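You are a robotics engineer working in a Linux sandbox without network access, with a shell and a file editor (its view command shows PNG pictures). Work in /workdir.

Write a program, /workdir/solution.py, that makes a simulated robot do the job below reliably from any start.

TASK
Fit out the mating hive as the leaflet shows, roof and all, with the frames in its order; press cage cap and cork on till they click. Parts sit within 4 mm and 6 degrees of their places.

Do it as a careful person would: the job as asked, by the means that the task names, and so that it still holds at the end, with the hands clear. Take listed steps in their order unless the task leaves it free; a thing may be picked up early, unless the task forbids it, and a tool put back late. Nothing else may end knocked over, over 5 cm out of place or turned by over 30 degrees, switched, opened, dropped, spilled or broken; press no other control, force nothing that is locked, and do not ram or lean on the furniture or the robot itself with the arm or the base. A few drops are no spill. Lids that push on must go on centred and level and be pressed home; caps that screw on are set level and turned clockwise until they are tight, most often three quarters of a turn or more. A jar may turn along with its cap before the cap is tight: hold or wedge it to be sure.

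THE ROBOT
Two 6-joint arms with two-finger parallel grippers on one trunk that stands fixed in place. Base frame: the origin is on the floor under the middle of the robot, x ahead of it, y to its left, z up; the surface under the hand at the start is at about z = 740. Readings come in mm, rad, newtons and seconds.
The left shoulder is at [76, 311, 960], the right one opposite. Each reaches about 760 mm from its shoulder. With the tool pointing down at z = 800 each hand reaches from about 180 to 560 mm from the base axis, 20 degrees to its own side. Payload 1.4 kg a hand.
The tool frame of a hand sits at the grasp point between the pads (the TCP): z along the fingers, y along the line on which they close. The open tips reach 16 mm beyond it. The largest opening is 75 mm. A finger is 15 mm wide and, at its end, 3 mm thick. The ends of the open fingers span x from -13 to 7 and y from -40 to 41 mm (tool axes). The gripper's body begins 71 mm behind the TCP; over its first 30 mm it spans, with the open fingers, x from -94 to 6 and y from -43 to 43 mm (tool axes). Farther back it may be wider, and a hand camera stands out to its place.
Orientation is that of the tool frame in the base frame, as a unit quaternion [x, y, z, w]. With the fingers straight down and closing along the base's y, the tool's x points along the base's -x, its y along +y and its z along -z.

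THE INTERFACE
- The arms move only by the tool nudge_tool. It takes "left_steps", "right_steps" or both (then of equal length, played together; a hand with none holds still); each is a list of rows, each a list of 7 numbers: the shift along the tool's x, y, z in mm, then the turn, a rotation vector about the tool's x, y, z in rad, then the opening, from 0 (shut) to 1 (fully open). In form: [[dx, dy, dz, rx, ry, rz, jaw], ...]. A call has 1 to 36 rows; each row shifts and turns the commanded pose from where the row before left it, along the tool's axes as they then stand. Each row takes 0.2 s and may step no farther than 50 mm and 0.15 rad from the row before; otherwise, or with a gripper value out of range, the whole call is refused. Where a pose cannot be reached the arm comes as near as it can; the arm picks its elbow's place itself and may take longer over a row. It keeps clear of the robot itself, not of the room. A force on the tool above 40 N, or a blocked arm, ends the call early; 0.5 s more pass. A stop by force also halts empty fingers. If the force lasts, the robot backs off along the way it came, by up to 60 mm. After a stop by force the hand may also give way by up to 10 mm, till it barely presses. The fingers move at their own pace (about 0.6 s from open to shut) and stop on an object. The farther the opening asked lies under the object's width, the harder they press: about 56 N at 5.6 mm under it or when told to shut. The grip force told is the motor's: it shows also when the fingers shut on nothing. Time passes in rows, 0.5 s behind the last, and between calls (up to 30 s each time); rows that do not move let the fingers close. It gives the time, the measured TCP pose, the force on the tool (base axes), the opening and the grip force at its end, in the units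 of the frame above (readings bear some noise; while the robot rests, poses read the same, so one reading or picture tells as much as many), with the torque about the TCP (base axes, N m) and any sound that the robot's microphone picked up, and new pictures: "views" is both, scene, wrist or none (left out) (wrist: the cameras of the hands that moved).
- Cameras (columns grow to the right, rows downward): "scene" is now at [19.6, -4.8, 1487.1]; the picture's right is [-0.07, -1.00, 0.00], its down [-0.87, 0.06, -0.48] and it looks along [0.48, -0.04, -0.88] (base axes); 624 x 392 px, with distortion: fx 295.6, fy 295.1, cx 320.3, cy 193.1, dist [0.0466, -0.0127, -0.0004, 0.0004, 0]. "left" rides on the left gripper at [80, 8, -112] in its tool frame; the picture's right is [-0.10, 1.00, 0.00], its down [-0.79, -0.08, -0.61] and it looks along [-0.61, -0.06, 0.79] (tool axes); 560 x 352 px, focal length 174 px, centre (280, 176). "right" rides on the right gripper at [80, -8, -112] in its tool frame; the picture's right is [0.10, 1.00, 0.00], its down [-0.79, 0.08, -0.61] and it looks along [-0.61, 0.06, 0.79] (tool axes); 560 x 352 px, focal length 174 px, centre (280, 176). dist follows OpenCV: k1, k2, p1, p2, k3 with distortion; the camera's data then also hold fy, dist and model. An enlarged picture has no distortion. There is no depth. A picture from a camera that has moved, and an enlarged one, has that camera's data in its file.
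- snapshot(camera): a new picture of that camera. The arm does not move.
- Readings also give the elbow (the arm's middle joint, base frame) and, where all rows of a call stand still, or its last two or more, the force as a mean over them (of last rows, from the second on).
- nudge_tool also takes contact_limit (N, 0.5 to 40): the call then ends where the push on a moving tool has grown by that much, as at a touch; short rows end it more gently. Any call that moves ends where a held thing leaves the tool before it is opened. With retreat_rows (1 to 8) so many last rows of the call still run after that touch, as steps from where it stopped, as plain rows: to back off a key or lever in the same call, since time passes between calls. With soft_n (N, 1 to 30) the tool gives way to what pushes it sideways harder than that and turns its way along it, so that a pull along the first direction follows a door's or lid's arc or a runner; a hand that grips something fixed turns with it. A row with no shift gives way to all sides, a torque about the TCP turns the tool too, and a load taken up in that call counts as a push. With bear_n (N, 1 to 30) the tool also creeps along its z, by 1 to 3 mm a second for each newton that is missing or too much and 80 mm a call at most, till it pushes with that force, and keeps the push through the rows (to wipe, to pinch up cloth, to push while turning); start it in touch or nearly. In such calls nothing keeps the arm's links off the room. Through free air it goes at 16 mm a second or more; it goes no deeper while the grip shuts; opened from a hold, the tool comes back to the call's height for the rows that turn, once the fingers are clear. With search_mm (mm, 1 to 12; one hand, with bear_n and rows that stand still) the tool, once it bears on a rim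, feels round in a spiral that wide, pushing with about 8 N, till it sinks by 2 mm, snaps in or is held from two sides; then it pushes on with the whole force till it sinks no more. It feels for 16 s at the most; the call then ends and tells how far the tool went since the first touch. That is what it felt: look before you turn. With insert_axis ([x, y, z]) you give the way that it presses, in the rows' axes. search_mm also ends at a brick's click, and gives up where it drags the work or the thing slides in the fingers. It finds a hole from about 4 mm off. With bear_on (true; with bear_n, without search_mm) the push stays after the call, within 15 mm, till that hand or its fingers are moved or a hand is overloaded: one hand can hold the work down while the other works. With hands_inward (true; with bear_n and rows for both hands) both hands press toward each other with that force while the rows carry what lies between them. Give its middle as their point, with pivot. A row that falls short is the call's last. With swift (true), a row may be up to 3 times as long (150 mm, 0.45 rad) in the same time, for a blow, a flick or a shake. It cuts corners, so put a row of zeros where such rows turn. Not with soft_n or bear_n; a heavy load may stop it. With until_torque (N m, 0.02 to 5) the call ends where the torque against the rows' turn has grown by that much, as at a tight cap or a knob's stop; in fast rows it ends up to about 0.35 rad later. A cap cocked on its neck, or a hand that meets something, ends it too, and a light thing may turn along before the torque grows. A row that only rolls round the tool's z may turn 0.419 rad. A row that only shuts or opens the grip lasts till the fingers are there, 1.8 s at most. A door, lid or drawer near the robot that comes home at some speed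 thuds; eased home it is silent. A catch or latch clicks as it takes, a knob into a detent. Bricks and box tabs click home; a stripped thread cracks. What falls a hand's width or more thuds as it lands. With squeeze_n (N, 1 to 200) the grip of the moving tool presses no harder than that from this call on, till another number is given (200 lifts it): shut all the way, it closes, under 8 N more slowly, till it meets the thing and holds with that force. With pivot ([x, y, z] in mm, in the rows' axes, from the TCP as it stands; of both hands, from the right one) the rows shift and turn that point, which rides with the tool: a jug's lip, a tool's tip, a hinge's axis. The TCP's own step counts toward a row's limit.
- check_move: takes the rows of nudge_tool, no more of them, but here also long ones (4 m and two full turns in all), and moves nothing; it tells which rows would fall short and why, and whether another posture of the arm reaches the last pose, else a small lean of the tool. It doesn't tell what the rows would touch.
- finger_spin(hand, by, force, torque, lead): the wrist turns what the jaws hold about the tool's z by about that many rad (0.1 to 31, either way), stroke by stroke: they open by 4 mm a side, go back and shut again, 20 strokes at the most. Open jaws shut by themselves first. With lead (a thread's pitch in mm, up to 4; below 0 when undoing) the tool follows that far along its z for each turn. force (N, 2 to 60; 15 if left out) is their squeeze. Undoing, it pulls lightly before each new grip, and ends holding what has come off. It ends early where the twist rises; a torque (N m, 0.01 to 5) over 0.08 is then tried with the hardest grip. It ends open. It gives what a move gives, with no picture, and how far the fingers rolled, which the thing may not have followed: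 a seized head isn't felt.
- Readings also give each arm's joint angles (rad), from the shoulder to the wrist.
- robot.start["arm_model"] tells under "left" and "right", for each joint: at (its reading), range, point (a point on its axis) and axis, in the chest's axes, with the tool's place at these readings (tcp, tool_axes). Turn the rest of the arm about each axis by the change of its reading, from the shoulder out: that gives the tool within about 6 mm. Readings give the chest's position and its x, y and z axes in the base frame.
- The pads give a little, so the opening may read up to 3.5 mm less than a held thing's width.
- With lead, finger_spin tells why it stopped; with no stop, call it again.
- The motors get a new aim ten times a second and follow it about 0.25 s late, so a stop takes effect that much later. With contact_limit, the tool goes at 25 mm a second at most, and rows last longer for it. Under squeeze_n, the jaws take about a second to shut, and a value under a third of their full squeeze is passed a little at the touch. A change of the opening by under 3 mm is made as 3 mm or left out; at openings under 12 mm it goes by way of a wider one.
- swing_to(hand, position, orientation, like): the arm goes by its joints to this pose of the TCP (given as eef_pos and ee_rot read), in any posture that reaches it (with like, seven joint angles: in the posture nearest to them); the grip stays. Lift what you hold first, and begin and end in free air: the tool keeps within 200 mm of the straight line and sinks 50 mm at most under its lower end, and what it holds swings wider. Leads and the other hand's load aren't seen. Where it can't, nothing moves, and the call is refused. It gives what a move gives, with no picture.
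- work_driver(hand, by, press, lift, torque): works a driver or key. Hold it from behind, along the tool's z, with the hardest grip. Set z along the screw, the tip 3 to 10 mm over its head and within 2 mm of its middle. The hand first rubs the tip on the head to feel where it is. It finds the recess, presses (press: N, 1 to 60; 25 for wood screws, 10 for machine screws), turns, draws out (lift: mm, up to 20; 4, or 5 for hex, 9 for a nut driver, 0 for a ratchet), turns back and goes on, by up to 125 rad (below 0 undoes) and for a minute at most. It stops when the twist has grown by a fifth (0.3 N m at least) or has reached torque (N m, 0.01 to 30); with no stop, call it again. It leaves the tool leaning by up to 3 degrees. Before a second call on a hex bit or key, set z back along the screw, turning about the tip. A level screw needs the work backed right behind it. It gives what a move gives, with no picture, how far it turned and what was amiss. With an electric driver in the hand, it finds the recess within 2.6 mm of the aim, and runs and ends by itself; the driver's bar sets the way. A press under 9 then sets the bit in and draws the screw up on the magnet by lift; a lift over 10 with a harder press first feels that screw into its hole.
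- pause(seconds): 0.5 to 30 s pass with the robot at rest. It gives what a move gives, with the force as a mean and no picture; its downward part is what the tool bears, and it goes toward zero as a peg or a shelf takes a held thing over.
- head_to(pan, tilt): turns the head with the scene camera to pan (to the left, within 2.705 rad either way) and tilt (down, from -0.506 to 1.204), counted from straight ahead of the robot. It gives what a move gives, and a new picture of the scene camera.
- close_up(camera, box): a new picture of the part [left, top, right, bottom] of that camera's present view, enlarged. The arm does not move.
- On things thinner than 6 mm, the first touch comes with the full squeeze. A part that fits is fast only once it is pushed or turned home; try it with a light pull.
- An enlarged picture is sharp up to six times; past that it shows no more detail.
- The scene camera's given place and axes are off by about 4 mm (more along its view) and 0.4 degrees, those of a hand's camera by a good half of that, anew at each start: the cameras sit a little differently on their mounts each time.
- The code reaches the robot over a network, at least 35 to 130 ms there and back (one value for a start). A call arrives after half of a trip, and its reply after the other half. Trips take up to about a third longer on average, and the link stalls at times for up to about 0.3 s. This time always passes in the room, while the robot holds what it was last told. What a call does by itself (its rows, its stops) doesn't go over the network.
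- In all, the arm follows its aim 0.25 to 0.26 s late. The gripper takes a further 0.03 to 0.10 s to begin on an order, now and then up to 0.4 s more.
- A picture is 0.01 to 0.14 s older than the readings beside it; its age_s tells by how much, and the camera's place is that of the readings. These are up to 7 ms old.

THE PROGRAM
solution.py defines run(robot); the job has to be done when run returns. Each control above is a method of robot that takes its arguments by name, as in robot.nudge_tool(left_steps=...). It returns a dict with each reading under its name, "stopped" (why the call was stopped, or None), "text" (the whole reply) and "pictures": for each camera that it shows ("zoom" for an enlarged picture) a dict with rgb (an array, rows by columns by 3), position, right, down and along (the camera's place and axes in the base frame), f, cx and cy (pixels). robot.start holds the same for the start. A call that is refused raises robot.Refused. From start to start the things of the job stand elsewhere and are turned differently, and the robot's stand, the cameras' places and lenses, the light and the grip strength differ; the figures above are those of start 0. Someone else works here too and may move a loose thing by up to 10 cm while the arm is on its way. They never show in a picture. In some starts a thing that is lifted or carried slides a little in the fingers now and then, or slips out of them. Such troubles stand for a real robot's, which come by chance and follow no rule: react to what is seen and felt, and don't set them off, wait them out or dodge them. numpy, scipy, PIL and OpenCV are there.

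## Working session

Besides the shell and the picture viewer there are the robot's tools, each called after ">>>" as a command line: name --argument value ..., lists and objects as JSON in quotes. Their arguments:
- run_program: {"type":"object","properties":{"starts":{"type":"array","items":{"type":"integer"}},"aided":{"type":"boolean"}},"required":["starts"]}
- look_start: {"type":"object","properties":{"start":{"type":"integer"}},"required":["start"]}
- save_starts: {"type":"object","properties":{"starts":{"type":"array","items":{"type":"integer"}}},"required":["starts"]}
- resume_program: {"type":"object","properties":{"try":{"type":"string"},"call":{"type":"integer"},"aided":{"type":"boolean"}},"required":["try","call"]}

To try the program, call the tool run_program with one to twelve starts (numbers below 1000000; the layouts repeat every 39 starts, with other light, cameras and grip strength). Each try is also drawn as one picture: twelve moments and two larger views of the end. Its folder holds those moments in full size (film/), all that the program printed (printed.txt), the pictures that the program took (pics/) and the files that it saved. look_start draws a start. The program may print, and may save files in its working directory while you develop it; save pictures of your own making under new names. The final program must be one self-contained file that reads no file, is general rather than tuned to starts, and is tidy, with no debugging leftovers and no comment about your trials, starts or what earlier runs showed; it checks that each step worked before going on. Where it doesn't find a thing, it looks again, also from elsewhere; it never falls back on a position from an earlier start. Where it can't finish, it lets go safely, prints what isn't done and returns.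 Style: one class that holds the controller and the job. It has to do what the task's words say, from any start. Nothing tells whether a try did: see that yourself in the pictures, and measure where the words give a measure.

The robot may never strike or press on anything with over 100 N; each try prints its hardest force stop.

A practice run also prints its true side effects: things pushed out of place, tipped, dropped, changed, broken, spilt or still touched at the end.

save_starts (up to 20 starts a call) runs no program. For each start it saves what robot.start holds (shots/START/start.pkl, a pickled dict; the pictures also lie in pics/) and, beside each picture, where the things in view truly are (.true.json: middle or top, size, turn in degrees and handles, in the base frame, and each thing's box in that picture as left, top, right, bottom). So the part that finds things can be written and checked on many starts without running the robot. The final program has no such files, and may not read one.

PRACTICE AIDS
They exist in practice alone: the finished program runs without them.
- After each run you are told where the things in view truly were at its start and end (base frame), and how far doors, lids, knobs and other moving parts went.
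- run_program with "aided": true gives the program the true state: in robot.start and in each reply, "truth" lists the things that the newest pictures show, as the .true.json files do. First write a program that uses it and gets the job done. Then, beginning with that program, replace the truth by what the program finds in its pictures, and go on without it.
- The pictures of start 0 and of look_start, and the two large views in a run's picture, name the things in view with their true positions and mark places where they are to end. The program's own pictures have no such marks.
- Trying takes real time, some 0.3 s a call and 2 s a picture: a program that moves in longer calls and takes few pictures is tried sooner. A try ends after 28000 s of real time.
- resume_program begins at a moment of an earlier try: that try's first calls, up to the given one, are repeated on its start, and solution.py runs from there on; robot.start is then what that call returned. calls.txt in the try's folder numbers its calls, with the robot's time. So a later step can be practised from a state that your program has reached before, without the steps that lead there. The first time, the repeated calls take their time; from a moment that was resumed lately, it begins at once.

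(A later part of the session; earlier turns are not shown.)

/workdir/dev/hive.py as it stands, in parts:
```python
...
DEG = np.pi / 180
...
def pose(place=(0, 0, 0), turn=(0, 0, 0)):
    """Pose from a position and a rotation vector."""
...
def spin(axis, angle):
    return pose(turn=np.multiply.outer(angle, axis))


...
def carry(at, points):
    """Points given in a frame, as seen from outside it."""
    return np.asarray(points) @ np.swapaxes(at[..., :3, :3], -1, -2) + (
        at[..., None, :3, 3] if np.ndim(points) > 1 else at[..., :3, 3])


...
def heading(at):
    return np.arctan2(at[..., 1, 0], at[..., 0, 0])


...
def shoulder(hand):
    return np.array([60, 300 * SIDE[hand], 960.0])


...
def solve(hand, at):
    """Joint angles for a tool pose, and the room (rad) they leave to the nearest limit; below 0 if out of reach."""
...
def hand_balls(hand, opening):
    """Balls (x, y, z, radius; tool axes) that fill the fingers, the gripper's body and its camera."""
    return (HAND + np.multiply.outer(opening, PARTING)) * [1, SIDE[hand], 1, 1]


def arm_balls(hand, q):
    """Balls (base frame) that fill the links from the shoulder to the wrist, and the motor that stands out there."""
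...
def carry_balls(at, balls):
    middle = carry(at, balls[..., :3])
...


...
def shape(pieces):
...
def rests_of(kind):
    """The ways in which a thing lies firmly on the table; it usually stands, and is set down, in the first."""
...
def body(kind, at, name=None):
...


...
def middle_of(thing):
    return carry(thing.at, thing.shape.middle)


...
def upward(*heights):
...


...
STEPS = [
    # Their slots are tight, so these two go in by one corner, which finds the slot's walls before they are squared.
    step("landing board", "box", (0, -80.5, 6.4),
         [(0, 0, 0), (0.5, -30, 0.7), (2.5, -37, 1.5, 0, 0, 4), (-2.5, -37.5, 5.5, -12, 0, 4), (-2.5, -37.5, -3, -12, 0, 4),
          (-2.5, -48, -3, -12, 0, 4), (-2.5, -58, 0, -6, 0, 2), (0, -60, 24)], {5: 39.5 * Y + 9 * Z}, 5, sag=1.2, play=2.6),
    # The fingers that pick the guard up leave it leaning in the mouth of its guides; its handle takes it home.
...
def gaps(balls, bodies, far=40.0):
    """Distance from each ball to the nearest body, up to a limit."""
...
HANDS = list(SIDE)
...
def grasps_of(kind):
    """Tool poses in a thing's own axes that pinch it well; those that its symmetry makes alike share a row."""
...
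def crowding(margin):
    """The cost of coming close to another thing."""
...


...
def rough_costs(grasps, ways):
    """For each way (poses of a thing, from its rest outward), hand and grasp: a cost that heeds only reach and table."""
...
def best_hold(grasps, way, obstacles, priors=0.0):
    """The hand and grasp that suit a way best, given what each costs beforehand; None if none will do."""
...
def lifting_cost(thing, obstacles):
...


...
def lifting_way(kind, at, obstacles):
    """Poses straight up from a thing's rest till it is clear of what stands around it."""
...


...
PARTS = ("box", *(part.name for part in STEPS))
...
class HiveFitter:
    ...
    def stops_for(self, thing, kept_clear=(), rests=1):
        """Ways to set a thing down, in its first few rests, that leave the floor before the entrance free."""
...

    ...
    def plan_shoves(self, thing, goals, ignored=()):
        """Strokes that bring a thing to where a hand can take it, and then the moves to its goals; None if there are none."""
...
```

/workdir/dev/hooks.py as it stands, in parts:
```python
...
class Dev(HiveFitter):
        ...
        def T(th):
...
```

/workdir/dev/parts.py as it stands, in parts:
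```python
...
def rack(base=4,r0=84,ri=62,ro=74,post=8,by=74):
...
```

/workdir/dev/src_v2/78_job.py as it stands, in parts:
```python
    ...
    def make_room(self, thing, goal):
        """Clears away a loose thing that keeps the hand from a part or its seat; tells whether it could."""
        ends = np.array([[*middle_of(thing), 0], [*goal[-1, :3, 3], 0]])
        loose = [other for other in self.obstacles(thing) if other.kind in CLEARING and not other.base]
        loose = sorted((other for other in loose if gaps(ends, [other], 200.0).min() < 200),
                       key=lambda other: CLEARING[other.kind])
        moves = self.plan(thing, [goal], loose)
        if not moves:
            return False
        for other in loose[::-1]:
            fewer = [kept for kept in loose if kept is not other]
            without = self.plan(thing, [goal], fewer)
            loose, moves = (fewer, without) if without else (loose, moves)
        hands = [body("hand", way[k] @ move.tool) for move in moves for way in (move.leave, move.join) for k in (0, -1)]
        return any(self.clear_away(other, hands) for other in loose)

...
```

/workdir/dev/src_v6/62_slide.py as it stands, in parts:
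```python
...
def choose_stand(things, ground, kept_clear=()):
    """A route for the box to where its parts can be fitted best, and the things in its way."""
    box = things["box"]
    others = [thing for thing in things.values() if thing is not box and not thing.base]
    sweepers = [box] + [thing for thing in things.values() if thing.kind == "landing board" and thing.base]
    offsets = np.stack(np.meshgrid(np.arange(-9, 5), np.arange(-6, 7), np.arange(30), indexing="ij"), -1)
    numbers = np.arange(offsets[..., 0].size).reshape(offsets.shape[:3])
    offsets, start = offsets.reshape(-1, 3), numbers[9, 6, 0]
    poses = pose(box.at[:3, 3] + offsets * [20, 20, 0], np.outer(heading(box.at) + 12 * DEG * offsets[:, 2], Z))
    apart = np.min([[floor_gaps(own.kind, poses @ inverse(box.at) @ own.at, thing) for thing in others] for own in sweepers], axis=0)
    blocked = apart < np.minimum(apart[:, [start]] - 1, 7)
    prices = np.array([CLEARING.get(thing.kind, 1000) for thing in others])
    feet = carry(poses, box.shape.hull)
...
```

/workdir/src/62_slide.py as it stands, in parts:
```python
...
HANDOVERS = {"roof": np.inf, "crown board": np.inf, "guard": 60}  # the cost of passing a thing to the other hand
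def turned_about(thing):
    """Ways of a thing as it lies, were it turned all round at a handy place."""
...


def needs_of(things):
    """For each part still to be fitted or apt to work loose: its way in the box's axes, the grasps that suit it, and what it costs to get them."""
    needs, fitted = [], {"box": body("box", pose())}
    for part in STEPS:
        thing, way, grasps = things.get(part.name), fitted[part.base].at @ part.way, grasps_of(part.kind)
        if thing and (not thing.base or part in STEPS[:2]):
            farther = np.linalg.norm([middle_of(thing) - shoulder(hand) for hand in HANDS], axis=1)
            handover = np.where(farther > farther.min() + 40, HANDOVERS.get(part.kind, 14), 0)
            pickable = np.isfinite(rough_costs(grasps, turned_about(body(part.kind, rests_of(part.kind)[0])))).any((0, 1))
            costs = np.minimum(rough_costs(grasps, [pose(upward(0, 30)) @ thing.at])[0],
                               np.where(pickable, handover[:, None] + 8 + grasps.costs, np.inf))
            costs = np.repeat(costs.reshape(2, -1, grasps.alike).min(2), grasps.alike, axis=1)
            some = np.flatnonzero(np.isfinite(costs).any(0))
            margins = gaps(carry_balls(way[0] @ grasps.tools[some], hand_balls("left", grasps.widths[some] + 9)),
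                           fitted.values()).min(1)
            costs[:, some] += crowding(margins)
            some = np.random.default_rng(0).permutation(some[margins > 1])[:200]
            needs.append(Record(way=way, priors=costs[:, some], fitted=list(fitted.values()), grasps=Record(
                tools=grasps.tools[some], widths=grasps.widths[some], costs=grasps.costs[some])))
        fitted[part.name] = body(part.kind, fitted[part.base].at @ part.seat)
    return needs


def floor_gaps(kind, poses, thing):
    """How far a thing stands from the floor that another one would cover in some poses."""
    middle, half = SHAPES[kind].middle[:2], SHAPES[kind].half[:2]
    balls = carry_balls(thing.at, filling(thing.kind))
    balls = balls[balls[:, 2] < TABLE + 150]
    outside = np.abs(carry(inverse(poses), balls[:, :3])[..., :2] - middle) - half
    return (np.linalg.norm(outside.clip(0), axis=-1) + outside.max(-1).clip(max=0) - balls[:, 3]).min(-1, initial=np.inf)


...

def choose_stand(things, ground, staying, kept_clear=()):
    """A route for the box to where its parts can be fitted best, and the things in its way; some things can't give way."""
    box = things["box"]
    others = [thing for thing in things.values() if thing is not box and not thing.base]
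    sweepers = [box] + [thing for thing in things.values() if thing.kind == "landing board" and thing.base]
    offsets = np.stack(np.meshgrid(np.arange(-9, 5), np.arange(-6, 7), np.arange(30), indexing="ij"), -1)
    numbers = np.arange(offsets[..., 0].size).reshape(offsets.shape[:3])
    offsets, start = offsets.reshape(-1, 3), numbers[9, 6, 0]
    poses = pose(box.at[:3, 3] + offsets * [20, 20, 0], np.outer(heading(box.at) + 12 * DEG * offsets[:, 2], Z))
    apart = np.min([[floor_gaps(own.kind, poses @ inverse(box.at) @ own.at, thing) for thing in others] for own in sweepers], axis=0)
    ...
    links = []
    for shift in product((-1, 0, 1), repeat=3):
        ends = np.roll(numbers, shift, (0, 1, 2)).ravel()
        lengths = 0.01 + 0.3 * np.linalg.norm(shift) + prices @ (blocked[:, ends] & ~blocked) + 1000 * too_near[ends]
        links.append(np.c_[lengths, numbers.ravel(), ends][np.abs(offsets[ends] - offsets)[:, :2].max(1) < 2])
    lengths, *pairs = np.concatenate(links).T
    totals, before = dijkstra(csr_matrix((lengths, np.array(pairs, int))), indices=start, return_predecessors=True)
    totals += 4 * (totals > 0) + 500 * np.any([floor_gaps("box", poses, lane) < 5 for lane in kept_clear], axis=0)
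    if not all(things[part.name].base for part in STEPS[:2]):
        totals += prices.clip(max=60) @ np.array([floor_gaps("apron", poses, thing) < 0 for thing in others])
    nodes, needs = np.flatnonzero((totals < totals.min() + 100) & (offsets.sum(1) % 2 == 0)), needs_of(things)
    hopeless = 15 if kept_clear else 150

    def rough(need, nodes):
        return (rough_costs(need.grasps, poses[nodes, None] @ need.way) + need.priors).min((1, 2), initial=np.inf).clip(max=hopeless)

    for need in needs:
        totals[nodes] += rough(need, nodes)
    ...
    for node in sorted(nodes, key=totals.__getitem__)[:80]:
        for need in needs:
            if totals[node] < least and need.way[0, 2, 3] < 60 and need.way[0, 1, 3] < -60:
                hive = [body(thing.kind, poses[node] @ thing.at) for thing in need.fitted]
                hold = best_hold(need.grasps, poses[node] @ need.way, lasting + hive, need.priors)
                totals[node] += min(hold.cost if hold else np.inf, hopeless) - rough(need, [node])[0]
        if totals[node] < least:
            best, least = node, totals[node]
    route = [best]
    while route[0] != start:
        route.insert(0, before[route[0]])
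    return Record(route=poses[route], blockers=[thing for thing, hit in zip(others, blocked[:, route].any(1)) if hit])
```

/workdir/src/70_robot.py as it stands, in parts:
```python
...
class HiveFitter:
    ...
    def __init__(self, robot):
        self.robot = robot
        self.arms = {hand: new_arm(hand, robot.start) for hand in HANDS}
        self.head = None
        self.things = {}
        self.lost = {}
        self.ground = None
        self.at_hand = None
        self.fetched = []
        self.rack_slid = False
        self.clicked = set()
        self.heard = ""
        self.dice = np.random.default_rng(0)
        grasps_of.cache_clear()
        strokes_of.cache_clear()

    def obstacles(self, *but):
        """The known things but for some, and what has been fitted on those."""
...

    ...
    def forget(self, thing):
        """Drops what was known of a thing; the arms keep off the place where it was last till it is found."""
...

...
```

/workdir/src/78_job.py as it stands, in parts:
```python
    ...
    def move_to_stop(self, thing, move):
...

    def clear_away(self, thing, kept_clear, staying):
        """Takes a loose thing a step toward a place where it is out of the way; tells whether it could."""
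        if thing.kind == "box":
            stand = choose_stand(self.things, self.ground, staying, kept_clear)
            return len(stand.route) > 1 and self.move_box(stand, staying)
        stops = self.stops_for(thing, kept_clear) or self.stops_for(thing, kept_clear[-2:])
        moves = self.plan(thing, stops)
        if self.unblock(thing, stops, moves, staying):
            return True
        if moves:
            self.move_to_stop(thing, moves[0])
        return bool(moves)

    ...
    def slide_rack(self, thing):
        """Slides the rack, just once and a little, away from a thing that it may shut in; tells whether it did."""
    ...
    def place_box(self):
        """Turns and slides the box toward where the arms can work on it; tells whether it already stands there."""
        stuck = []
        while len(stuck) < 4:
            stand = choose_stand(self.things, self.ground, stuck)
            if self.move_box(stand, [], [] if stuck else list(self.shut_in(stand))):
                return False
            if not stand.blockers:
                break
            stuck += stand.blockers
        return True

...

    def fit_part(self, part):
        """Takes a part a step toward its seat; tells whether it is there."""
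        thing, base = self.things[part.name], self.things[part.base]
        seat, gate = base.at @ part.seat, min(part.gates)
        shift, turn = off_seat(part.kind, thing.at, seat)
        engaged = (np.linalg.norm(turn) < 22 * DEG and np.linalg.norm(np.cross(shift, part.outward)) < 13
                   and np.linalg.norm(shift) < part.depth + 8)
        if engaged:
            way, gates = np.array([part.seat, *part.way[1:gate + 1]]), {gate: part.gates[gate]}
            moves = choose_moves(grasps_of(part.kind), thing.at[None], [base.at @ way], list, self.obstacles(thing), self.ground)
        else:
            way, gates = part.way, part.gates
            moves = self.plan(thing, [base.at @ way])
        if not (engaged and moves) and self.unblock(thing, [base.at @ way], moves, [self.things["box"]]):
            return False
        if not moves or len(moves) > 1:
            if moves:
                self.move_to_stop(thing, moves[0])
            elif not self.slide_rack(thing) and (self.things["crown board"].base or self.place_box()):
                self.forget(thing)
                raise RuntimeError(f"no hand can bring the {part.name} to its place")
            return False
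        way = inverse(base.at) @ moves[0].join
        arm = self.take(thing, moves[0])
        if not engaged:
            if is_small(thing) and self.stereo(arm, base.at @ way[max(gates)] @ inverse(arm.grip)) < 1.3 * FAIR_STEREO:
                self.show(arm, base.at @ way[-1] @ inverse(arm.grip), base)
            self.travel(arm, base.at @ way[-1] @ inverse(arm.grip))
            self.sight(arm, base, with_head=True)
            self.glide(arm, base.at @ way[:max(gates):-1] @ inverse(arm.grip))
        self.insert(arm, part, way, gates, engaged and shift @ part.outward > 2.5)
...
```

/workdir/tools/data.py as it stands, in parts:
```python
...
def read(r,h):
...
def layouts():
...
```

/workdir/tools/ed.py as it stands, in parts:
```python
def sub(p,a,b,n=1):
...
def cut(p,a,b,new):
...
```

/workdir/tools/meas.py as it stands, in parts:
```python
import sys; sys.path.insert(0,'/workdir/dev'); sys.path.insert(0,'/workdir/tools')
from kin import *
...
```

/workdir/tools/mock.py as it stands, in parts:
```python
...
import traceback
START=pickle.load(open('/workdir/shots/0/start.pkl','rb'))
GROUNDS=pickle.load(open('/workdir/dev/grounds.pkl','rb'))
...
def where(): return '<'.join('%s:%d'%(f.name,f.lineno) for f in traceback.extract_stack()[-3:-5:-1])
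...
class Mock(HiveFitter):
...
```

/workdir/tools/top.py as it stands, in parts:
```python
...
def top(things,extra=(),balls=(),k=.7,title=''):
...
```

```bash
cd /workdir; cat > /tmp/e1.py <<'E'
import sys; sys.path[:0]=['/workdir/tools','/workdir']
from ed import *
cut('62_slide.py','def needs_of(things):','def floor_gaps(','''def getting_costs(thing):
    """What it would cost each hand to get each grasp of a thing, be it by way of a stop."""
    grasps = grasps_of(thing.kind)
    farther = np.linalg.norm([middle_of(thing) - shoulder(hand) for hand in HANDS], axis=1)
    handover = np.where(farther > farther.min() + 40, HANDOVERS.get(thing.kind, 14), 0)
    pickable = np.isfinite(rough_costs(grasps, turned_about(body(thing.kind, rests_of(thing.kind)[0])))).any((0, 1))
    costs = np.minimum(rough_costs(grasps, [pose(upward(0, 30)) @ thing.at])[0],
                       np.where(pickable, handover[:, None] + 8 + grasps.costs, np.inf))
    return np.repeat(costs.reshape(2, -1, grasps.alike).min(2), grasps.alike, axis=1)


def need(kind, way, priors, fitted):
    """A way in the box's axes, some grasps that suit it, and what each costs each hand wherever the box stands."""
    grasps, some = grasps_of(kind), np.flatnonzero(np.isfinite(priors).any(0))
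    margins = gaps(carry_balls(way[0] @ grasps.tools[some], hand_balls("left", grasps.widths[some] + 9)), fitted).min(1)
    chosen = np.random.default_rng(0).permutation(np.flatnonzero(margins > 1))[:200]
    some = some[chosen]
    return Record(way=way, priors=priors[:, some] + crowding(margins[chosen]), fitted=fitted,
                  grasps=Record(tools=grasps.tools[some], widths=grasps.widths[some], costs=grasps.costs[some]))


def needs_of(things):
    """The needs of the parts that are still to be fitted or are apt to work loose."""
    needs, fitted = [], {"box": body("box", pose())}
    for part in STEPS:
        thing, base = things.get(part.name), fitted[part.base].at
        if thing and (not thing.base or part in STEPS[:2]):
            needs.append(need(part.kind, base @ part.way, getting_costs(thing), list(fitted.values())))
        if part.name == "guard":
            anywhere = np.zeros((2, len(grasps_of(part.kind).tools)))
            needs.append(need(part.kind, np.array([part.seat, part.way[0]]), anywhere, list(fitted.values())))
        fitted[part.name] = body(part.kind, base @ part.seat)
    return needs


''')
sub('62_slide.py','def choose_stand(things, ground, staying, kept_clear=()):','def choose_stand(things, ground, staying, poor, kept_clear=()):')
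sub('62_slide.py','''    """A route for the box to where its parts can be fitted best, and the things in its way; some things can't give way."""''',
'''    """A route for the box to where its parts can be fitted best, and the things in its way.

    Some things can't give way, and some stands have proved poor.
    """''')
sub('62_slide.py','''    if not all(things[part.name].base for part in STEPS[:2]):
        totals +=''','''    for stand in poor:
        totals += 60 * (np.linalg.norm(carry(poses, box.shape.hull) - carry(stand, box.shape.hull), axis=-1).max(1) < 70)
    if not all(things[part.name].base for part in STEPS[:2]):
        totals +=''')
s=open('/workdir/src/62_slide.py').read()
a=s.index('    def rough(need, nodes):'); b=s.index('    route = [best]')
import re
t=re.sub(r'\bneed\b','want',s[a:b]); s=s[:a]+t+s[b:]
open('/workdir/src/62_slide.py','w').write(s)
sub('78_job.py','choose_stand(self.things, self.ground, staying, kept_clear)','choose_stand(self.things, self.ground, staying, self.poor_stands, kept_clear)')
sub('78_job.py','choose_stand(self.things, self.ground, stuck)','choose_stand(self.things, self.ground, stuck, self.poor_stands)')
sub('70_robot.py','        self.fetched = []\n','        self.fetched = []\n        self.poor_stands = []\n')
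sub('78_job.py','''        if not moves or len(moves) > 1:
            if moves:
                self.move_to_stop(thing, moves[0])
            elif not self.slide_rack(thing) and (self.things["crown board"].base or self.place_box()):
                self.forget(thing)
                raise RuntimeError(f"no hand can bring the {part.name} to its place")
            return False
''','''        if not moves:
            self.make_room(thing)
            return False
        if len(moves) > 1:
            self.move_to_stop(thing, moves[0])
            return False
''')
sub('78_job.py','''    def fit_part(self, part):''','''    def make_room(self, thing):
        """Slides the rack or the box where no hand can bring a part to its place."""
        if lifting_cost(thing, self.obstacles(thing)) < 25:
            self.poor_stands.append(self.things["box"].at)
        elif self.slide_rack(thing):
            return
        if (self.things["crown board"].base or self.place_box()) and not self.slide_rack(thing):
            self.forget(thing)
            raise RuntimeError(f"no hand can bring the {thing.name} to its place")

    def fit_part(self, part):''')
E
python3 /tmp/e1.py; python3 build.py; cd tools; export OMP_NUM_THREADS=1; (QUIET=1 python3 mock.py 11 & QUIET=1 python3 mock.py 36; wait)
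```

```text
11 53s sim722 looks73 <flo21> stop(landi,r4) <flo21> drag(box) stop(float,l8) drag(box) lan:r4 gua:l8 drag(box) gua:l4 gua:r3 fou:l3 bro:l3 sec:l3 hon:l3 fee:l4 flo:l4 cro:r5 drag(rack) FAIL(no hand can bring the cage to its place)
36 98s sim981 looks100 stop(cork,r2) stop(float,r2) drag(box) draw(landi,r60,0) drag(box) draw(landi,l20,0) stop(landi,r12) stop(landi,r5) lan:r21 gua:l15 gua:r7 fou:l7 bro:l7 sec:l7 hon:l7 fee:l8 flo:r3 cro:r4 stop(cage,l8) cag:l7 cor:r3 cap:r8 shove(roof,r80,2) roo:r10
```

```bash
cd /workdir/tools; export OMP_NUM_THREADS=1; cat > d_.py <<'E'
from mock import *
from top import top
m=Mock(11); th=m.things['cage']; rack=m.things['rack']
print(th.at[:3,3],heading(th.at)/DEG, rack.at[:3,3], heading(rack.at)/DEG)
G=grasps_of('cage')
print(lifting_cost(th,[]))
c=rough_costs(G,[lifting_way('cage',th.at,[])])[0]
print(np.isfinite(c).sum(1))
for d in (0,20,35,50,70,100,140):
    for ang in (0,45,90,-45,-90):
        r=body('rack',pose(d*carry(spin(Z,ang*DEG),X))@rack.at)
        print(d,ang,round(float(lifting_cost(th,[r])),1),end=' | ')
    print()
h=best_hold(G,lifting_way('cage',th.at,[]),[]); T=th.at@h.tool; print(T.round(2), solve('left',T))
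cv2.imwrite('/tmp/m.png',top(m.things.values(),balls=np.r_[carry_balls(T,hand_balls('left',20)),arm_balls('left',solve('left',T)[0])]))
for k,W in enumerate(layouts().values() if isinstance(layouts(),dict) else layouts()):
    out=[]
    for n,t in W.items():
        if n in PARTS and n!='box':
            r=min(np.linalg.norm((middle_of(t)-shoulder(h))[:2]) for h in HANDS)
            if r<200 or r>670: out.append('%s r%.0f'%(n,r))
    print(k,out)
E
python3 d_.py
```

```text
[197. 303. 740.] -66.0 [329. 307. 740.] -97.0
9.707119748661523
[267  56]
0 0 inf | 0 45 inf | 0 90 inf | 0 -45 inf | 0 -90 inf | 
20 0 inf | 20 45 inf | 20 90 inf | 20 -45 inf | 20 -90 inf | 
35 0 inf | 35 45 inf | 35 90 inf | 35 -45 inf | 35 -90 inf | 
50 0 inf | 50 45 inf | 50 90 inf | 50 -45 inf | 50 -90 inf | 
70 0 inf | 70 45 inf | 70 90 inf | 70 -45 inf | 70 -90 inf | 
100 0 14.6 | 100 45 inf | 100 90 inf | 100 -45 inf | 100 -90 inf | 
140 0 14.6 | 140 45 inf | 140 90 inf | 140 -45 12.7 | 140 -90 inf | 
[[ -0.61  -0.41  -0.68 210.21]
 [ -0.27   0.91  -0.3  308.88]
 [  0.74   0.    -0.67 784.01]
 [  0.     0.     0.     1.  ]] (array([ 0.24,  0.88,  1.96,  1.13, -0.13, -0.12]), np.float64(0.4043325629167991))
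0 ['guard r702']
1 ['cage r753', 'guard r721', 'landing board r709']
2 ['cage r709']
3 []
4 ['guard r715']
5 []
6 ['guard r742']
7 ['guard r725']
8 ['landing board r680']
9 []
10 ['cork r200']
11 ['cage r137']
12 ['guard r716']
13 []
14 []
15 ['guard r691']
16 ['landing board r740', 'cage r708']
17 []
18 ['guard r677']
19 []
20 []
21 []
22 []
23 []
24 []
25 []
26 []
27 []
28 ['guard r738']
29 ['guard r679']
30 []
31 []
32 []
33 []
34 []
35 []
36 []
37 []
38 ['landing board r675']
```

View /tmp/m.png

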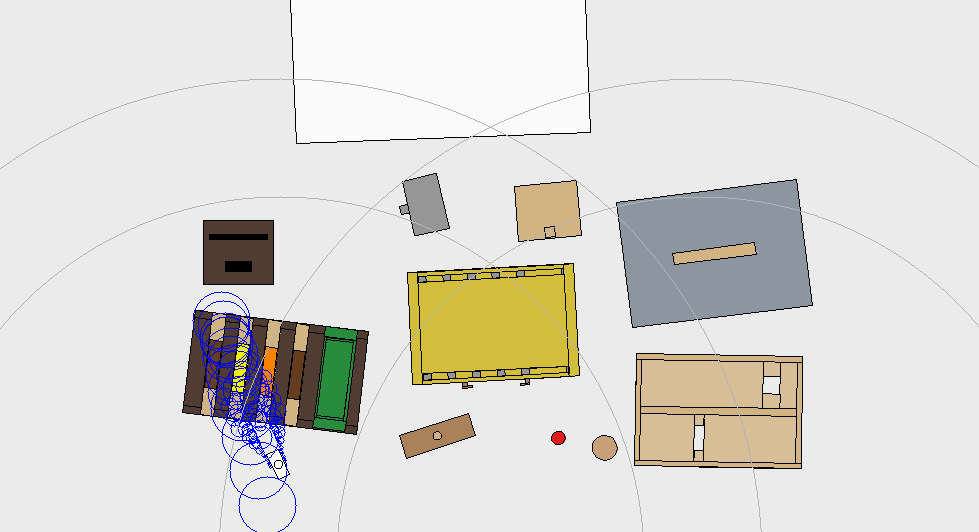

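```bash
cd /workdir/tools; export OMP_NUM_THREADS=1; cat > d_.py <<'E'
from mock import *
k=int(sys.argv[1]); name=sys.argv[2]
m=Mock(k); th=m.things[name]; part=[p for p in STEPS if p.name==name][0]
print({n:(t.at[:2,3].round(),round(heading(t.at)/DEG)) for n,t in m.things.items()})
for gone in (['rack','foundation frame','brood frame','second brood frame','honey frame','feeder'],[]):
  for gone2 in (['box','cage','float','guard','landing board','cap','cork'],['box','cage','float','guard','landing board','cap','cork','parts block','leaflet']):
    ign=[m.things[n] for n in gone+gone2 if n!=name]
    t=time.time(); obs=m.obstacles(th,*ign)
    r=m.plan_shoves(th,m.stops_for(th),ign)
    print(gone[:1],gone2[-1],lifting_cost(th,obs),r and [(a.hand,a.bearing,a.poses[-1][:2,3].round(),round(heading(a.poses[-1])/DEG)) if hasattr(a,'poses') else round(a.cost) for a in r],time.time()-t,flush=True)
E
(python3 d_.py 1 guard > /tmp/o1 & python3 d_.py 16 "landing board" > /tmp/o2; wait; python3 d_.py 1 cage > /tmp/o3;  cat /tmp/o1 /tmp/o2 /tmp/o3)
```

```text
{'box': (array([582., -44.]), -88), 'foundation frame': (array([537., 336.]), -89), 'brood frame': (array([538., 256.]), -89), 'second brood frame': (array([536., 376.]), -89), 'honey frame': (array([537., 296.]), -89), 'feeder': (array([539., 201.]), -89), 'float': (array([434., -20.]), 6), 'crown board': (array([ 479., -369.]), -89), 'cage': (array([796., 139.]), 23), 'roof': (array([ 708., -384.]), -97), 'cap': (array([380.,  52.]), 176), 'cork': (array([ 442., -187.]), -63), 'rack': (array([538., 286.]), -89), 'guard': (array([704.,  50.]), 78), 'parts block': (array([700., 310.]), -90), 'landing board': (array([732., -75.]), 92), 'leaflet': (array([839.,  29.]), -92)}
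['rack'] cork inf [('left', np.True_, array([590.,  88.]), 78), ('left', np.False_, array([573.,  53.]), 46), 11] 17.393153429031372
['rack'] leaflet inf [('left', np.True_, array([590.,  88.]), 78), ('left', np.False_, array([573.,  53.]), 46), 11] 0.4744224548339844
[] cork inf [('right', np.False_, array([708.,  73.]), 60), ('left', np.False_, array([711.,  83.]), 56), ('left', np.True_, array([711.,  43.]), 56), ('right', np.False_, array([720.,  63.]), 47), ('left', np.True_, array([683., -51.]), 47), ('right', np.False_, array([669., -16.]), 17), 11] 0.415940523147583
[] leaflet inf [('right', np.False_, array([708.,  73.]), 60), ('left', np.False_, array([711.,  83.]), 56), ('left', np.True_, array([711.,  43.]), 56), ('right', np.False_, array([720.,  63.]), 47), ('left', np.True_, array([683., -51.]), 47), ('right', np.False_, array([669., -16.]), 17), 11] 0.5245521068572998
{'box': (array([ 572., -132.]), -93), 'landing board': (array([761.,  62.]), 104), 'guard': (array([675., 121.]), -51), 'foundation frame': (array([516., 203.]), -89), 'brood frame': (array([517., 123.]), -89), 'second brood frame': (array([515., 243.]), -89), 'honey frame': (array([517., 163.]), -89), 'feeder': (array([518.,  68.]), -89), 'float': (array([421., -74.]), -20), 'crown board': (array([ 477., -472.]), -94), 'cage': (array([733., -81.]), -25), 'roof': (array([ 686., -485.]), -85), 'cap': (array([ 497., -314.]), -39), 'cork': (array([ 437., -300.]), -146), 'rack': (array([517., 153.]), -89), 'parts block': (array([700., 210.]), -90), 'leaflet': (array([ 848., -148.]), -93)}
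['rack'] cork inf [('left', np.True_, array([645.,  93.]), 104), 10] 23.651957750320435
['rack'] leaflet inf [('left', np.True_, array([653., 114.]), 104), 10] 0.7325263023376465
[] cork inf None 0.5791788101196289
[] leaflet inf None 0.5270719528198242
{'box': (array([582., -44.]), -88), 'foundation frame': (array([537., 336.]), -89), 'brood frame': (array([538., 256.]), -89), 'second brood frame': (array([536., 376.]), -89), 'honey frame': (array([537., 296.]), -89), 'feeder': (array([539., 201.]), -89), 'float': (array([434., -20.]), 6), 'crown board': (array([ 479., -369.]), -89), 'cage': (array([796., 139.]), 23), 'roof': (array([ 708., -384.]), -97), 'cap': (array([380.,  52.]), 176), 'cork': (array([ 442., -187.]), -63), 'rack': (array([538., 286.]), -89), 'guard': (array([704.,  50.]), 78), 'parts block': (array([700., 310.]), -90), 'landing board': (array([732., -75.]), 92), 'leaflet': (array([839.,  29.]), -92)}
['rack'] cork inf [('left', np.True_, array([770., 215.]), 23), 18] 3.0404934883117676
['rack'] leaflet inf [('left', np.True_, array([757., 252.]), 23), 16] 0.31549954414367676
[] cork inf None 0.17263579368591309
[] leaflet inf None 0.16702985763549805
```

```bash
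cd /workdir; cat src/72_look.py src/73_survey.py; grep -n "riders\|\.shift(" src/*.py | cut -c1-150
```

```text
    # ------------------------------------------------------------ looking

    def blind_balls(self):
        return np.concatenate([np.r_[carry_balls(tool_of(arm), hand_balls(hand, arm.opening)) + [0, 0, 0, 2],
                                     arm_balls(hand, arm.q + offsets_of(arm)) + [0, 0, 0, 12]]
                               for hand, arm in self.arms.items()])

    def hand_view(self, arm, focus=None):
        """A picture from a hand, enlarged around some points if they are given."""
        arm.lens.at = eye_of(arm)
        if focus is None:
            picture = self.order("snapshot", camera=arm.hand)["pictures"][arm.hand]
        else:
            picture = self.order("close_up", camera=arm.hand, box=box_around(arm.lens, focus, 1.5, 3.2))["pictures"]["zoom"]
        view = view_of(picture, eye_of(arm), self.blind_balls())
        view.table = arm.table = balance(view, arm.table)
        view.play, view.errors = eye_play(arm)
        return view

    def head_view(self, focus):
        """A picture from the head, enlarged around some points."""
        picture = self.order("close_up", camera="scene", box=box_around(self.head, focus, 2, 6))["pictures"]["zoom"]
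        view = view_of(picture, self.head.at, self.blind_balls())
        view.table = balance(view, self.head.table)
        view.play = freedoms(view.at, [3, 3, 2, 0.15 * DEG, 0.15 * DEG, 0.15 * DEG])
        return view

    def stereo(self, arm, tool):
        """How well (0 to 1) the head would tell the place of a hand's load along the sight of that hand's camera."""
        points = carry(tool @ arm.grip, arm.held.shape.edges[:, :2].mean(1))
        blind = np.r_[carry_balls(tool, hand_balls(arm.hand, arm.opening)),
                      arm_balls(arm.hand, solve(arm.hand, tool)[0]) + [0, 0, 0, 12]]
        share = visible(Record(**{**vars(self.head), "blind": blind}), self.obstacles(arm.held), points).mean()
        return share * np.linalg.norm(np.cross(unit(points.mean(0) - self.head.at[:3, 3]), tool[:3, :3] @ CAMERA_SIGHT))

    def show(self, arm, near, base):
        """Holds a load where the head sees it well, not far from a tool pose, and looks at it together with a base."""
        middle, marks = carry(near @ arm.grip, arm.held.shape.middle), carry(base.at, base.shape.edges[:, :2].mean(1))
        tools = (pose(middle + self.dice.uniform((-70, -70, 0), (70, 70, 90), (1500, 3)))
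                 @ spin(Z, self.dice.uniform(-1.8, 1.8, 1500)) @ pose(turn=0.3 * self.dice.normal(size=(1500, 3)))
                 @ pose(-middle) @ near)
        postures, room = solve(arm.hand, tools)

        def merit(k):
            shown = in_sight(Record(**{**vars(arm.lens), "at": tools[k] @ arm.mount}), marks).mean()
            detour = span(arm.hand, postures[k], solve(arm.hand, near)[0])
            return self.stereo(arm, tools[k]).clip(max=0.6) + 0.5 * min(shown, 0.8) - detour / 2500

        some = np.flatnonzero(room > 0.15)[:400]
        some = some[self.clearance(arm, postures[some]) > 22][:150] if len(some) else some
        if len(some):
            self.travel(arm, tools[max(some, key=merit)])
            self.sight(arm, base, with_head=True)

    def showing(self, views):
        """The things of which the views should show something, the sharpest first."""
        things, finest = [thing for thing in self.obstacles() if thing.kind != "leaflet"], {}
        marks = [carry(thing.at, thing.shape.edges[:, :2].mean(1)) for thing in things]
        points, owners = np.concatenate(marks), np.repeat(np.arange(len(things)), list(map(len, marks)))
        for view in views:
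            grain = np.linalg.norm(points - view.at[:3, 3], axis=1) / view.f
            for k in np.flatnonzero(visible(view, things, points) & (grain < 2.5)):
                finest[owners[k]] = min(finest.get(owners[k], np.inf), grain[k])
        return [things[number] for number in sorted(finest, key=finest.get)]

    def match(self, views, wanted, carrier, unsure, loose, width, depth):
        """Fits the views' cameras and the wanted things to each other; the first view is the carrier's.

        An unsure thing may have slid, and if loose it may also be tilted or raised. The carrier's load may have slid
        in the fingers, along its camera's sight by depth. width widens all that. What the views don't bear out stays as it was known.
        """
        held = carrier and carrier.held
        load = self.riders(held) if held else []
        play = [([view, *load * (view is views[0])], view.play) for view in views]
        for thing in wanted:
            radius, slides = np.linalg.norm(thing.shape.half), not thing.base or thing.kind == "crown board"
            if thing is held:
                along_sight = tool_of(carrier) @ frame_of((0, 0, 0), Y, CAMERA_SIGHT)
                twists = width * freedoms(along_sight, [2.5, 1.2, depth, 1.5 * DEG, 4 * DEG, 1.5 * DEG])
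            elif thing is unsure and loose:
                twists = in_the_air(thing, 2.5 * width, width * min(2.5 / radius, 0.06))[1]
            else:
                spread = (1 + 1.5 * slides) * width if thing is unsure else 0.4 + 0.4 * slides + slides * bool(thing.base)
                twists = on_table(thing, spread, spread / radius)[1]
            play.append((self.riders(thing), twists))
        before = [thing.at for thing in wanted]
        result = fit(views, self.obstacles(), wanted, play)
        for thing, at in zip(wanted, before):
            if support(result, thing) < 0.2 and not thing.base:
                self.shift(thing, at)
        return result

    def interpret(self, views, carrier=None, unsure=None, loose=False, guesses=(), depth=2.5):
        """Matches views in several ways, each from what was known, and keeps the best fit.

        guesses are other poses from which the unsure thing may have slid; they are given the benefit of the doubt.
        """
        chief = [thing for thing in (carrier and carrier.held, unsure) if thing]
        wanted = chief + [thing for thing in self.showing(views) if not among(thing, chief)][:8]
        members = [*views, *self.obstacles()]
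        known, best = [member.at for member in members], None
        for guess, width in (*[(guess, 1) for guess in guesses], (None, 1), (None, 3)):
            if width > 1 and best.merit > WELL_BORNE + 0.03:
                break
            for member, at in zip(members, known):
                member.at = at
            if guess is not None:
                self.shift(unsure, guess)
            if carrier:
                self.follow(carrier, carrier.first_grip)
            result = self.match(views, wanted, carrier, unsure, loose and guess is None, width, depth)
            result.merit = np.mean([support(result, thing) for thing in chief] or [support(result)]) + 0.04 * (guess is not None)
            if not best or result.merit > best.merit + 0.03:
                best, best.views, best.poses = result, views, [member.at for member in members]
        for member, at in zip(members, best.poses):
            member.at = at
        return best

    def look(self, arm, focus=None, with_head=False, **doubts):
        """Takes a picture from a hand and learns from it where the hand, its load and the things around are; gives the fit."""
        views = [self.hand_view(arm, focus)]
        if with_head:
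            shown = [corners_of(thing) for thing in (arm.held, doubts.get("unsure")) if thing]
            views.append(self.head_view(np.concatenate(shown)))
        gauged = arm.held and with_head and self.stereo(arm, tool_of(arm)) > FAIR_STEREO
        result = self.interpret(views, arm, depth=0.5 if arm.held and is_small(arm.held) and not gauged else 2.5, **doubts)
        if support(result) > 0.2:
            errors, arm.calibrated = views[0].errors, True
            arm.error = arm.error + errors @ result.amounts[:6]
            arm.doubt = arm.doubt - 0.9 * errors @ (np.eye(6) - result.covariance[:6, :6]) @ errors.T
        if arm.held:
            if support(result, arm.held) > 0.25:
                arm.grip = inverse(tool_of(arm)) @ arm.held.at
            if mismatch(arm.held.kind, arm.grip, arm.first_grip) > 8 or gauged and support(result, arm.held) > 0.33:
                arm.first_grip = arm.grip
            self.follow(arm, arm.grip)
        return result

    def sight(self, arm, thing, **options):
        """Looks at a thing that the hand is about to work on; it may have been moved meanwhile."""
        before = thing.at
        result = self.look(arm, unsure=thing, loose=not thing.base and not lies_firmly(thing), **options)
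        if support(result, thing) < WELL_BORNE and not thing.base:
            views = [self.hand_view(arm, around(thing.at, 130)), self.head_view(around(thing.at, 170))]
            shown = max(self.refind(thing, views, 125), support(result, thing) - 0.05)
            if shown < 0.22 and proof(views, self.obstacles(), thing).share > 0.3 and thing.kind != "box":
                self.forget(thing)
                raise RuntimeError(f"the {thing.name} is gone")
        if mismatch(thing.kind, thing.at, before) > 22:
            raise RuntimeError(f"the {thing.name} isn't where it was")

    def refind(self, thing, views, reach):
        """Searches views for a thing that has slid from its known place; gives how well its pose is then borne out."""
        others, centre = self.obstacles(thing), pose(middle_of(thing) * [1, 1, 0])
        rest = spin(Z, -heading(thing.at)) @ inverse(centre) @ thing.at
        known = tried(views, others, thing.kind, thing.at, on_table, DEG)
        known = max(credit(proof(views, self.obstacles(), thing)), credit(known.proof) if known else 0)
        found = search(views, others, thing.kind, [rest], centre[:2, 3], (reach, reach))
        if found and credit(found.proof) > max(known + 0.08, 0.35):
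            self.shift(thing, nearest(thing.kind, found.at, thing.at))
            return credit(found.proof)
        return known

    def face(self, points, needs, arms):
        """Brings the best of some hands to where its camera shows the neediest points; gives that arm."""
        options = [choose_viewpoint(arm, points, needs, self.obstacles(), self.lost.values(), self.dice) for arm in arms]
        best = max(options, key=lambda option: option.merit)
        self.travel(best.arm, best.tool)
        return best.arm


    # ------------------------------------------------------------ surveying

    def overview(self):
        """Views of the whole table from the head: a sharp one, stitched from enlarged parts, and a wide one."""
        for arm in self.arms.values():
            self.park(arm)
        if self.head:
            picture = self.order("snapshot", camera="scene")["pictures"]["scene"]
        else:
            picture = self.order("head_to", pan=0, tilt=0.95)["pictures"]["scene"]
        wide = view_of(picture, self.head.at if self.head else camera_pose(picture), self.blind_balls())
        pixels = project(wide, OVERVIEW)[0].clip(0, wide.size)
        tile = np.ceil((np.ptp(pixels, axis=0) / [24, 10]).max()) * np.array([8, 5])
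        first = (pixels.min(0) + pixels.max(0) - tile * [3, 2]).clip(0, 2 * (wide.size - tile * [3, 2])) // 2
        tiles = [self.order("close_up", camera="scene", box=np.r_[corner, corner + tile].astype(int).tolist())["pictures"]["zoom"]
                 for corner in first + tile * list(product(range(3), range(2)))]
        sharp = view_of(stitch(tiles), wide.at, wide.blind)
        sharp.table = wide.table = balance(sharp, TABLE_TONE)
        self.head = wide
        return sharp, wide

    def align(self, view):
        """Fits the head's pose and the things to each other; their sizes tell how the head stands to the table."""
        wanted = [thing for thing in self.things.values() if thing.kind != "leaflet" and not thing.base]
        play = [(self.riders(thing), on_table(thing, 15, 3 * DEG)[1]) for thing in wanted]
        play.append(([view], freedoms(view.at, [3, 3, 5, 0.4 * DEG, 0.4 * DEG, 0.4 * DEG])))
        fit([view], list(self.things.values()), wanted, play, (2, 2, 2))
        self.head.at = view.at

    def seek(self, names, views, least, attitudes=rests_of):
        """Searches views for missing things and keeps those that earn some credit, best first; gives the doubtful finds.

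        A lost thing may lie in any of its attitudes near where it was last.
        """
        finds = {name: find(views, self.obstacles(), KINDS[name]) for name in names if name not in self.things}
        for part in (part for part in STEPS if part.name in finds.keys() & self.lost.keys() and part.base in self.things):
            seat = self.things[part.base].at @ part.seat
            if np.linalg.norm((seat - self.lost[part.name].at)[:2, 3]) < 80:
                seated = tried(views, self.obstacles(), part.kind, seat, on_table, 2 * DEG, 1.4)
                finds[part.name] = best_of([finds[part.name], seated])
        for name in finds.keys() & self.lost.keys():
            if not finds[name] or credit(finds[name].proof) < SURE:
                finds[name] = best_of([finds[name], search(views, self.obstacles(), KINDS[name], attitudes(KINDS[name]),
                                                           self.lost[name].at[:2, 3], (170, 170), fallen=True)])
        doubtful = []
        for name, thing in sorted(((n, t) for n, t in finds.items() if t), key=lambda entry: -credit(entry[1].proof)):
            if credit(thing.proof) > least and fits_in(thing.kind, thing.at, self.obstacles(), 6):
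                thing.name, self.things[name] = name, thing
                self.lost.pop(name, None)
            else:
                thing.name = name
                doubtful.append(thing)
        return doubtful

    def peek(self, points, needs, arms):
        """Looks from the best of some hands at the neediest points; gives a wide view and an enlarged one."""
        arm = self.face(points, needs, arms)
        if not arm.calibrated:
            self.look(arm)
        wide = self.look(arm).views[0]
        gains = needs * sharpness(wide, self.obstacles(), points)
        centre = points[np.argmax((np.linalg.norm(points[:, None] - points, axis=2) < 100) @ gains)]
        return [wide, self.hand_view(arm, around(pose(centre), 110))]

    def recheck(self, view):
        """Follows the loose things that have slid, and forgets those that should show but don't."""
        for thing in self.obstacles():
            if thing.base or thing.kind == "leaflet" or proof([view], self.obstacles(), thing).share < 0.5:
                continue
            before = thing.at
            result = fit([view], self.obstacles(), [thing], [(self.riders(thing), on_table(thing, 4, 2 * DEG)[1])])
            if support(result, thing) < 0.3:
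                self.shift(thing, before)
            if thing.kind in ("box", *CLEARING) and credit(proof([view], self.obstacles(), thing)) < FAIR:
                if self.refind(thing, [view], 125) < 0.15 and thing.kind != "box":
                    self.forget(thing)

    def worth_a_look(self, unseen, doubtful, uncalibrated):
        """Points that the next look should show, and how much each is needed."""
        marks = [(thing.at[:3, 3] + 1.02 * (corner - thing.at[:3, 3]), 0.3 * uncalibrated)
                 for thing in self.obstacles() for corner in corners_of(thing)[:8]]
        marks += [(corners_of(thing).max(0) * Z + middle_of(thing) * [1, 1, 0], 60 * credit(thing.proof)) for thing in doubtful]
        spots = np.c_[TABLE_SPOTS, heights_at(TABLE_SPOTS, self.obstacles()) + 10]
        needs = (spots[:, 2] < TABLE + 15) * (0.1 if self.lost else 1.0)
        for heap in self.lost.values():
            needs += 3 * np.exp(-((TABLE_SPOTS - heap.at[:2, 3]) ** 2).sum(1) / 120 ** 2)
        return np.array([*spots, *(point for point, _ in marks)]), np.r_[needs * unseen, [need for _, need in marks]]

    def survey(self):
        """Looks over the table, from the head and then from the hands, till every part is found."""
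        sharp, wide = self.overview()
        self.recheck(sharp)
        views, unseen, first = [sharp], np.ones(len(TABLE_SPOTS)), self.ground is None
        for turn in range(9):
            doubtful = self.seek(list(self.lost), views, SURE + 0.1 * (not turn) - 0.03 * turn, leanings if turn in (2, 3, 6) else rests_of)
            for name in LARGE:
                if name not in self.lost and (name != "feeder" or "rack" in self.things) and (first or name in PARTS):
                    doubtful += self.seek([name], views + [wide] * (name == "leaflet"), FAIR - 0.02 * turn)
            if first and not turn:
                self.align(sharp)
            doubtful += self.seek([name for name in SMALL if name not in self.lost], views, SURE - 0.025 * turn)
            missing = [name for name in (KINDS if first and turn < 4 else PARTS) if name not in self.things]
            uncalibrated = [arm for arm in self.arms.values() if not arm.calibrated]
            if not missing and not uncalibrated:
                self.ground = find_table(wide) if first else self.ground
                return True
            for thing in doubtful if turn > 1 else ():
                if thing.name in SMALL and (first or thing.name not in self.lost):
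                    self.lost[thing.name] = heap_of(thing, self.obstacles())
            if first and turn == 2 and "guard" in missing and "parts block" in self.things:
                self.lost["guard"] = heap_of(self.things["parts block"], self.obstacles())
            points, needs = self.worth_a_look(unseen, doubtful, bool(uncalibrated))
            if not turn:
                unseen *= 1 - 0.9 * sharpness(sharp, self.obstacles(), points[:len(unseen)])
                points, needs = self.worth_a_look(unseen, doubtful, bool(uncalibrated))
            views[1:] = self.peek(points, needs, uncalibrated or self.arms.values())
            unseen *= 1 - 0.9 * sharpness(views[-1], self.obstacles(), points[:len(unseen)])
        raise RuntimeError("nothing is seen of the " + ", ".join(missing))
src/70_robot.py:40:        names = {rider.name for thing in but if thing for rider in self.riders(thing)}
src/70_robot.py:43:    def riders(self, base):
src/70_robot.py:45:        return [base] + [rider for thing in self.things.values() if thing.base == base.name for rider in self.riders(thing)]
src/70_robot.py:49:        for rider in self.riders(thing):
src/70_robot.py:54:            self.shift(arm.held, tool_of(arm) @ grip)
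src/70_robot.py:58:        for rider in self.riders(thing):
src/72_look.py:74:        load = self.riders(held) if held else []
src/72_look.py:86:            play.append((self.riders(thing), twists))
src/72_look.py:91:                self.shift(thing, at)
src/72_look.py:109:                self.shift(unsure, guess)
src/72_look.py:161:            self.shift(thing, nearest(thing.kind, found.at, thing.at))
src/73_survey.py:27:        play = [(self.riders(thing), on_table(thing, 15, 3 * DEG)[1]) for thing in wanted]
src/73_survey.py:73:            result = fit([view], self.obstacles(), [thing], [(self.riders(thing), on_table(thing, 4, 2 * DEG)[1])])
src/73_survey.py:75:                self.shift(thing, before)
src/77_slide.py:6:        stroke = choose_stroke(thing.kind, route, self.obstacles(thing) + self.riders(thing)[1:])
src/77_slide.py:16:            self.shift(thing, pose((*at[:2, 3], TABLE), heading(at) * Z))
src/78_job.py:208:            self.shift(thing, nearest(part.kind, seat @ pose(shift * [1, 1, 0], turn * Z), thing.at))
```

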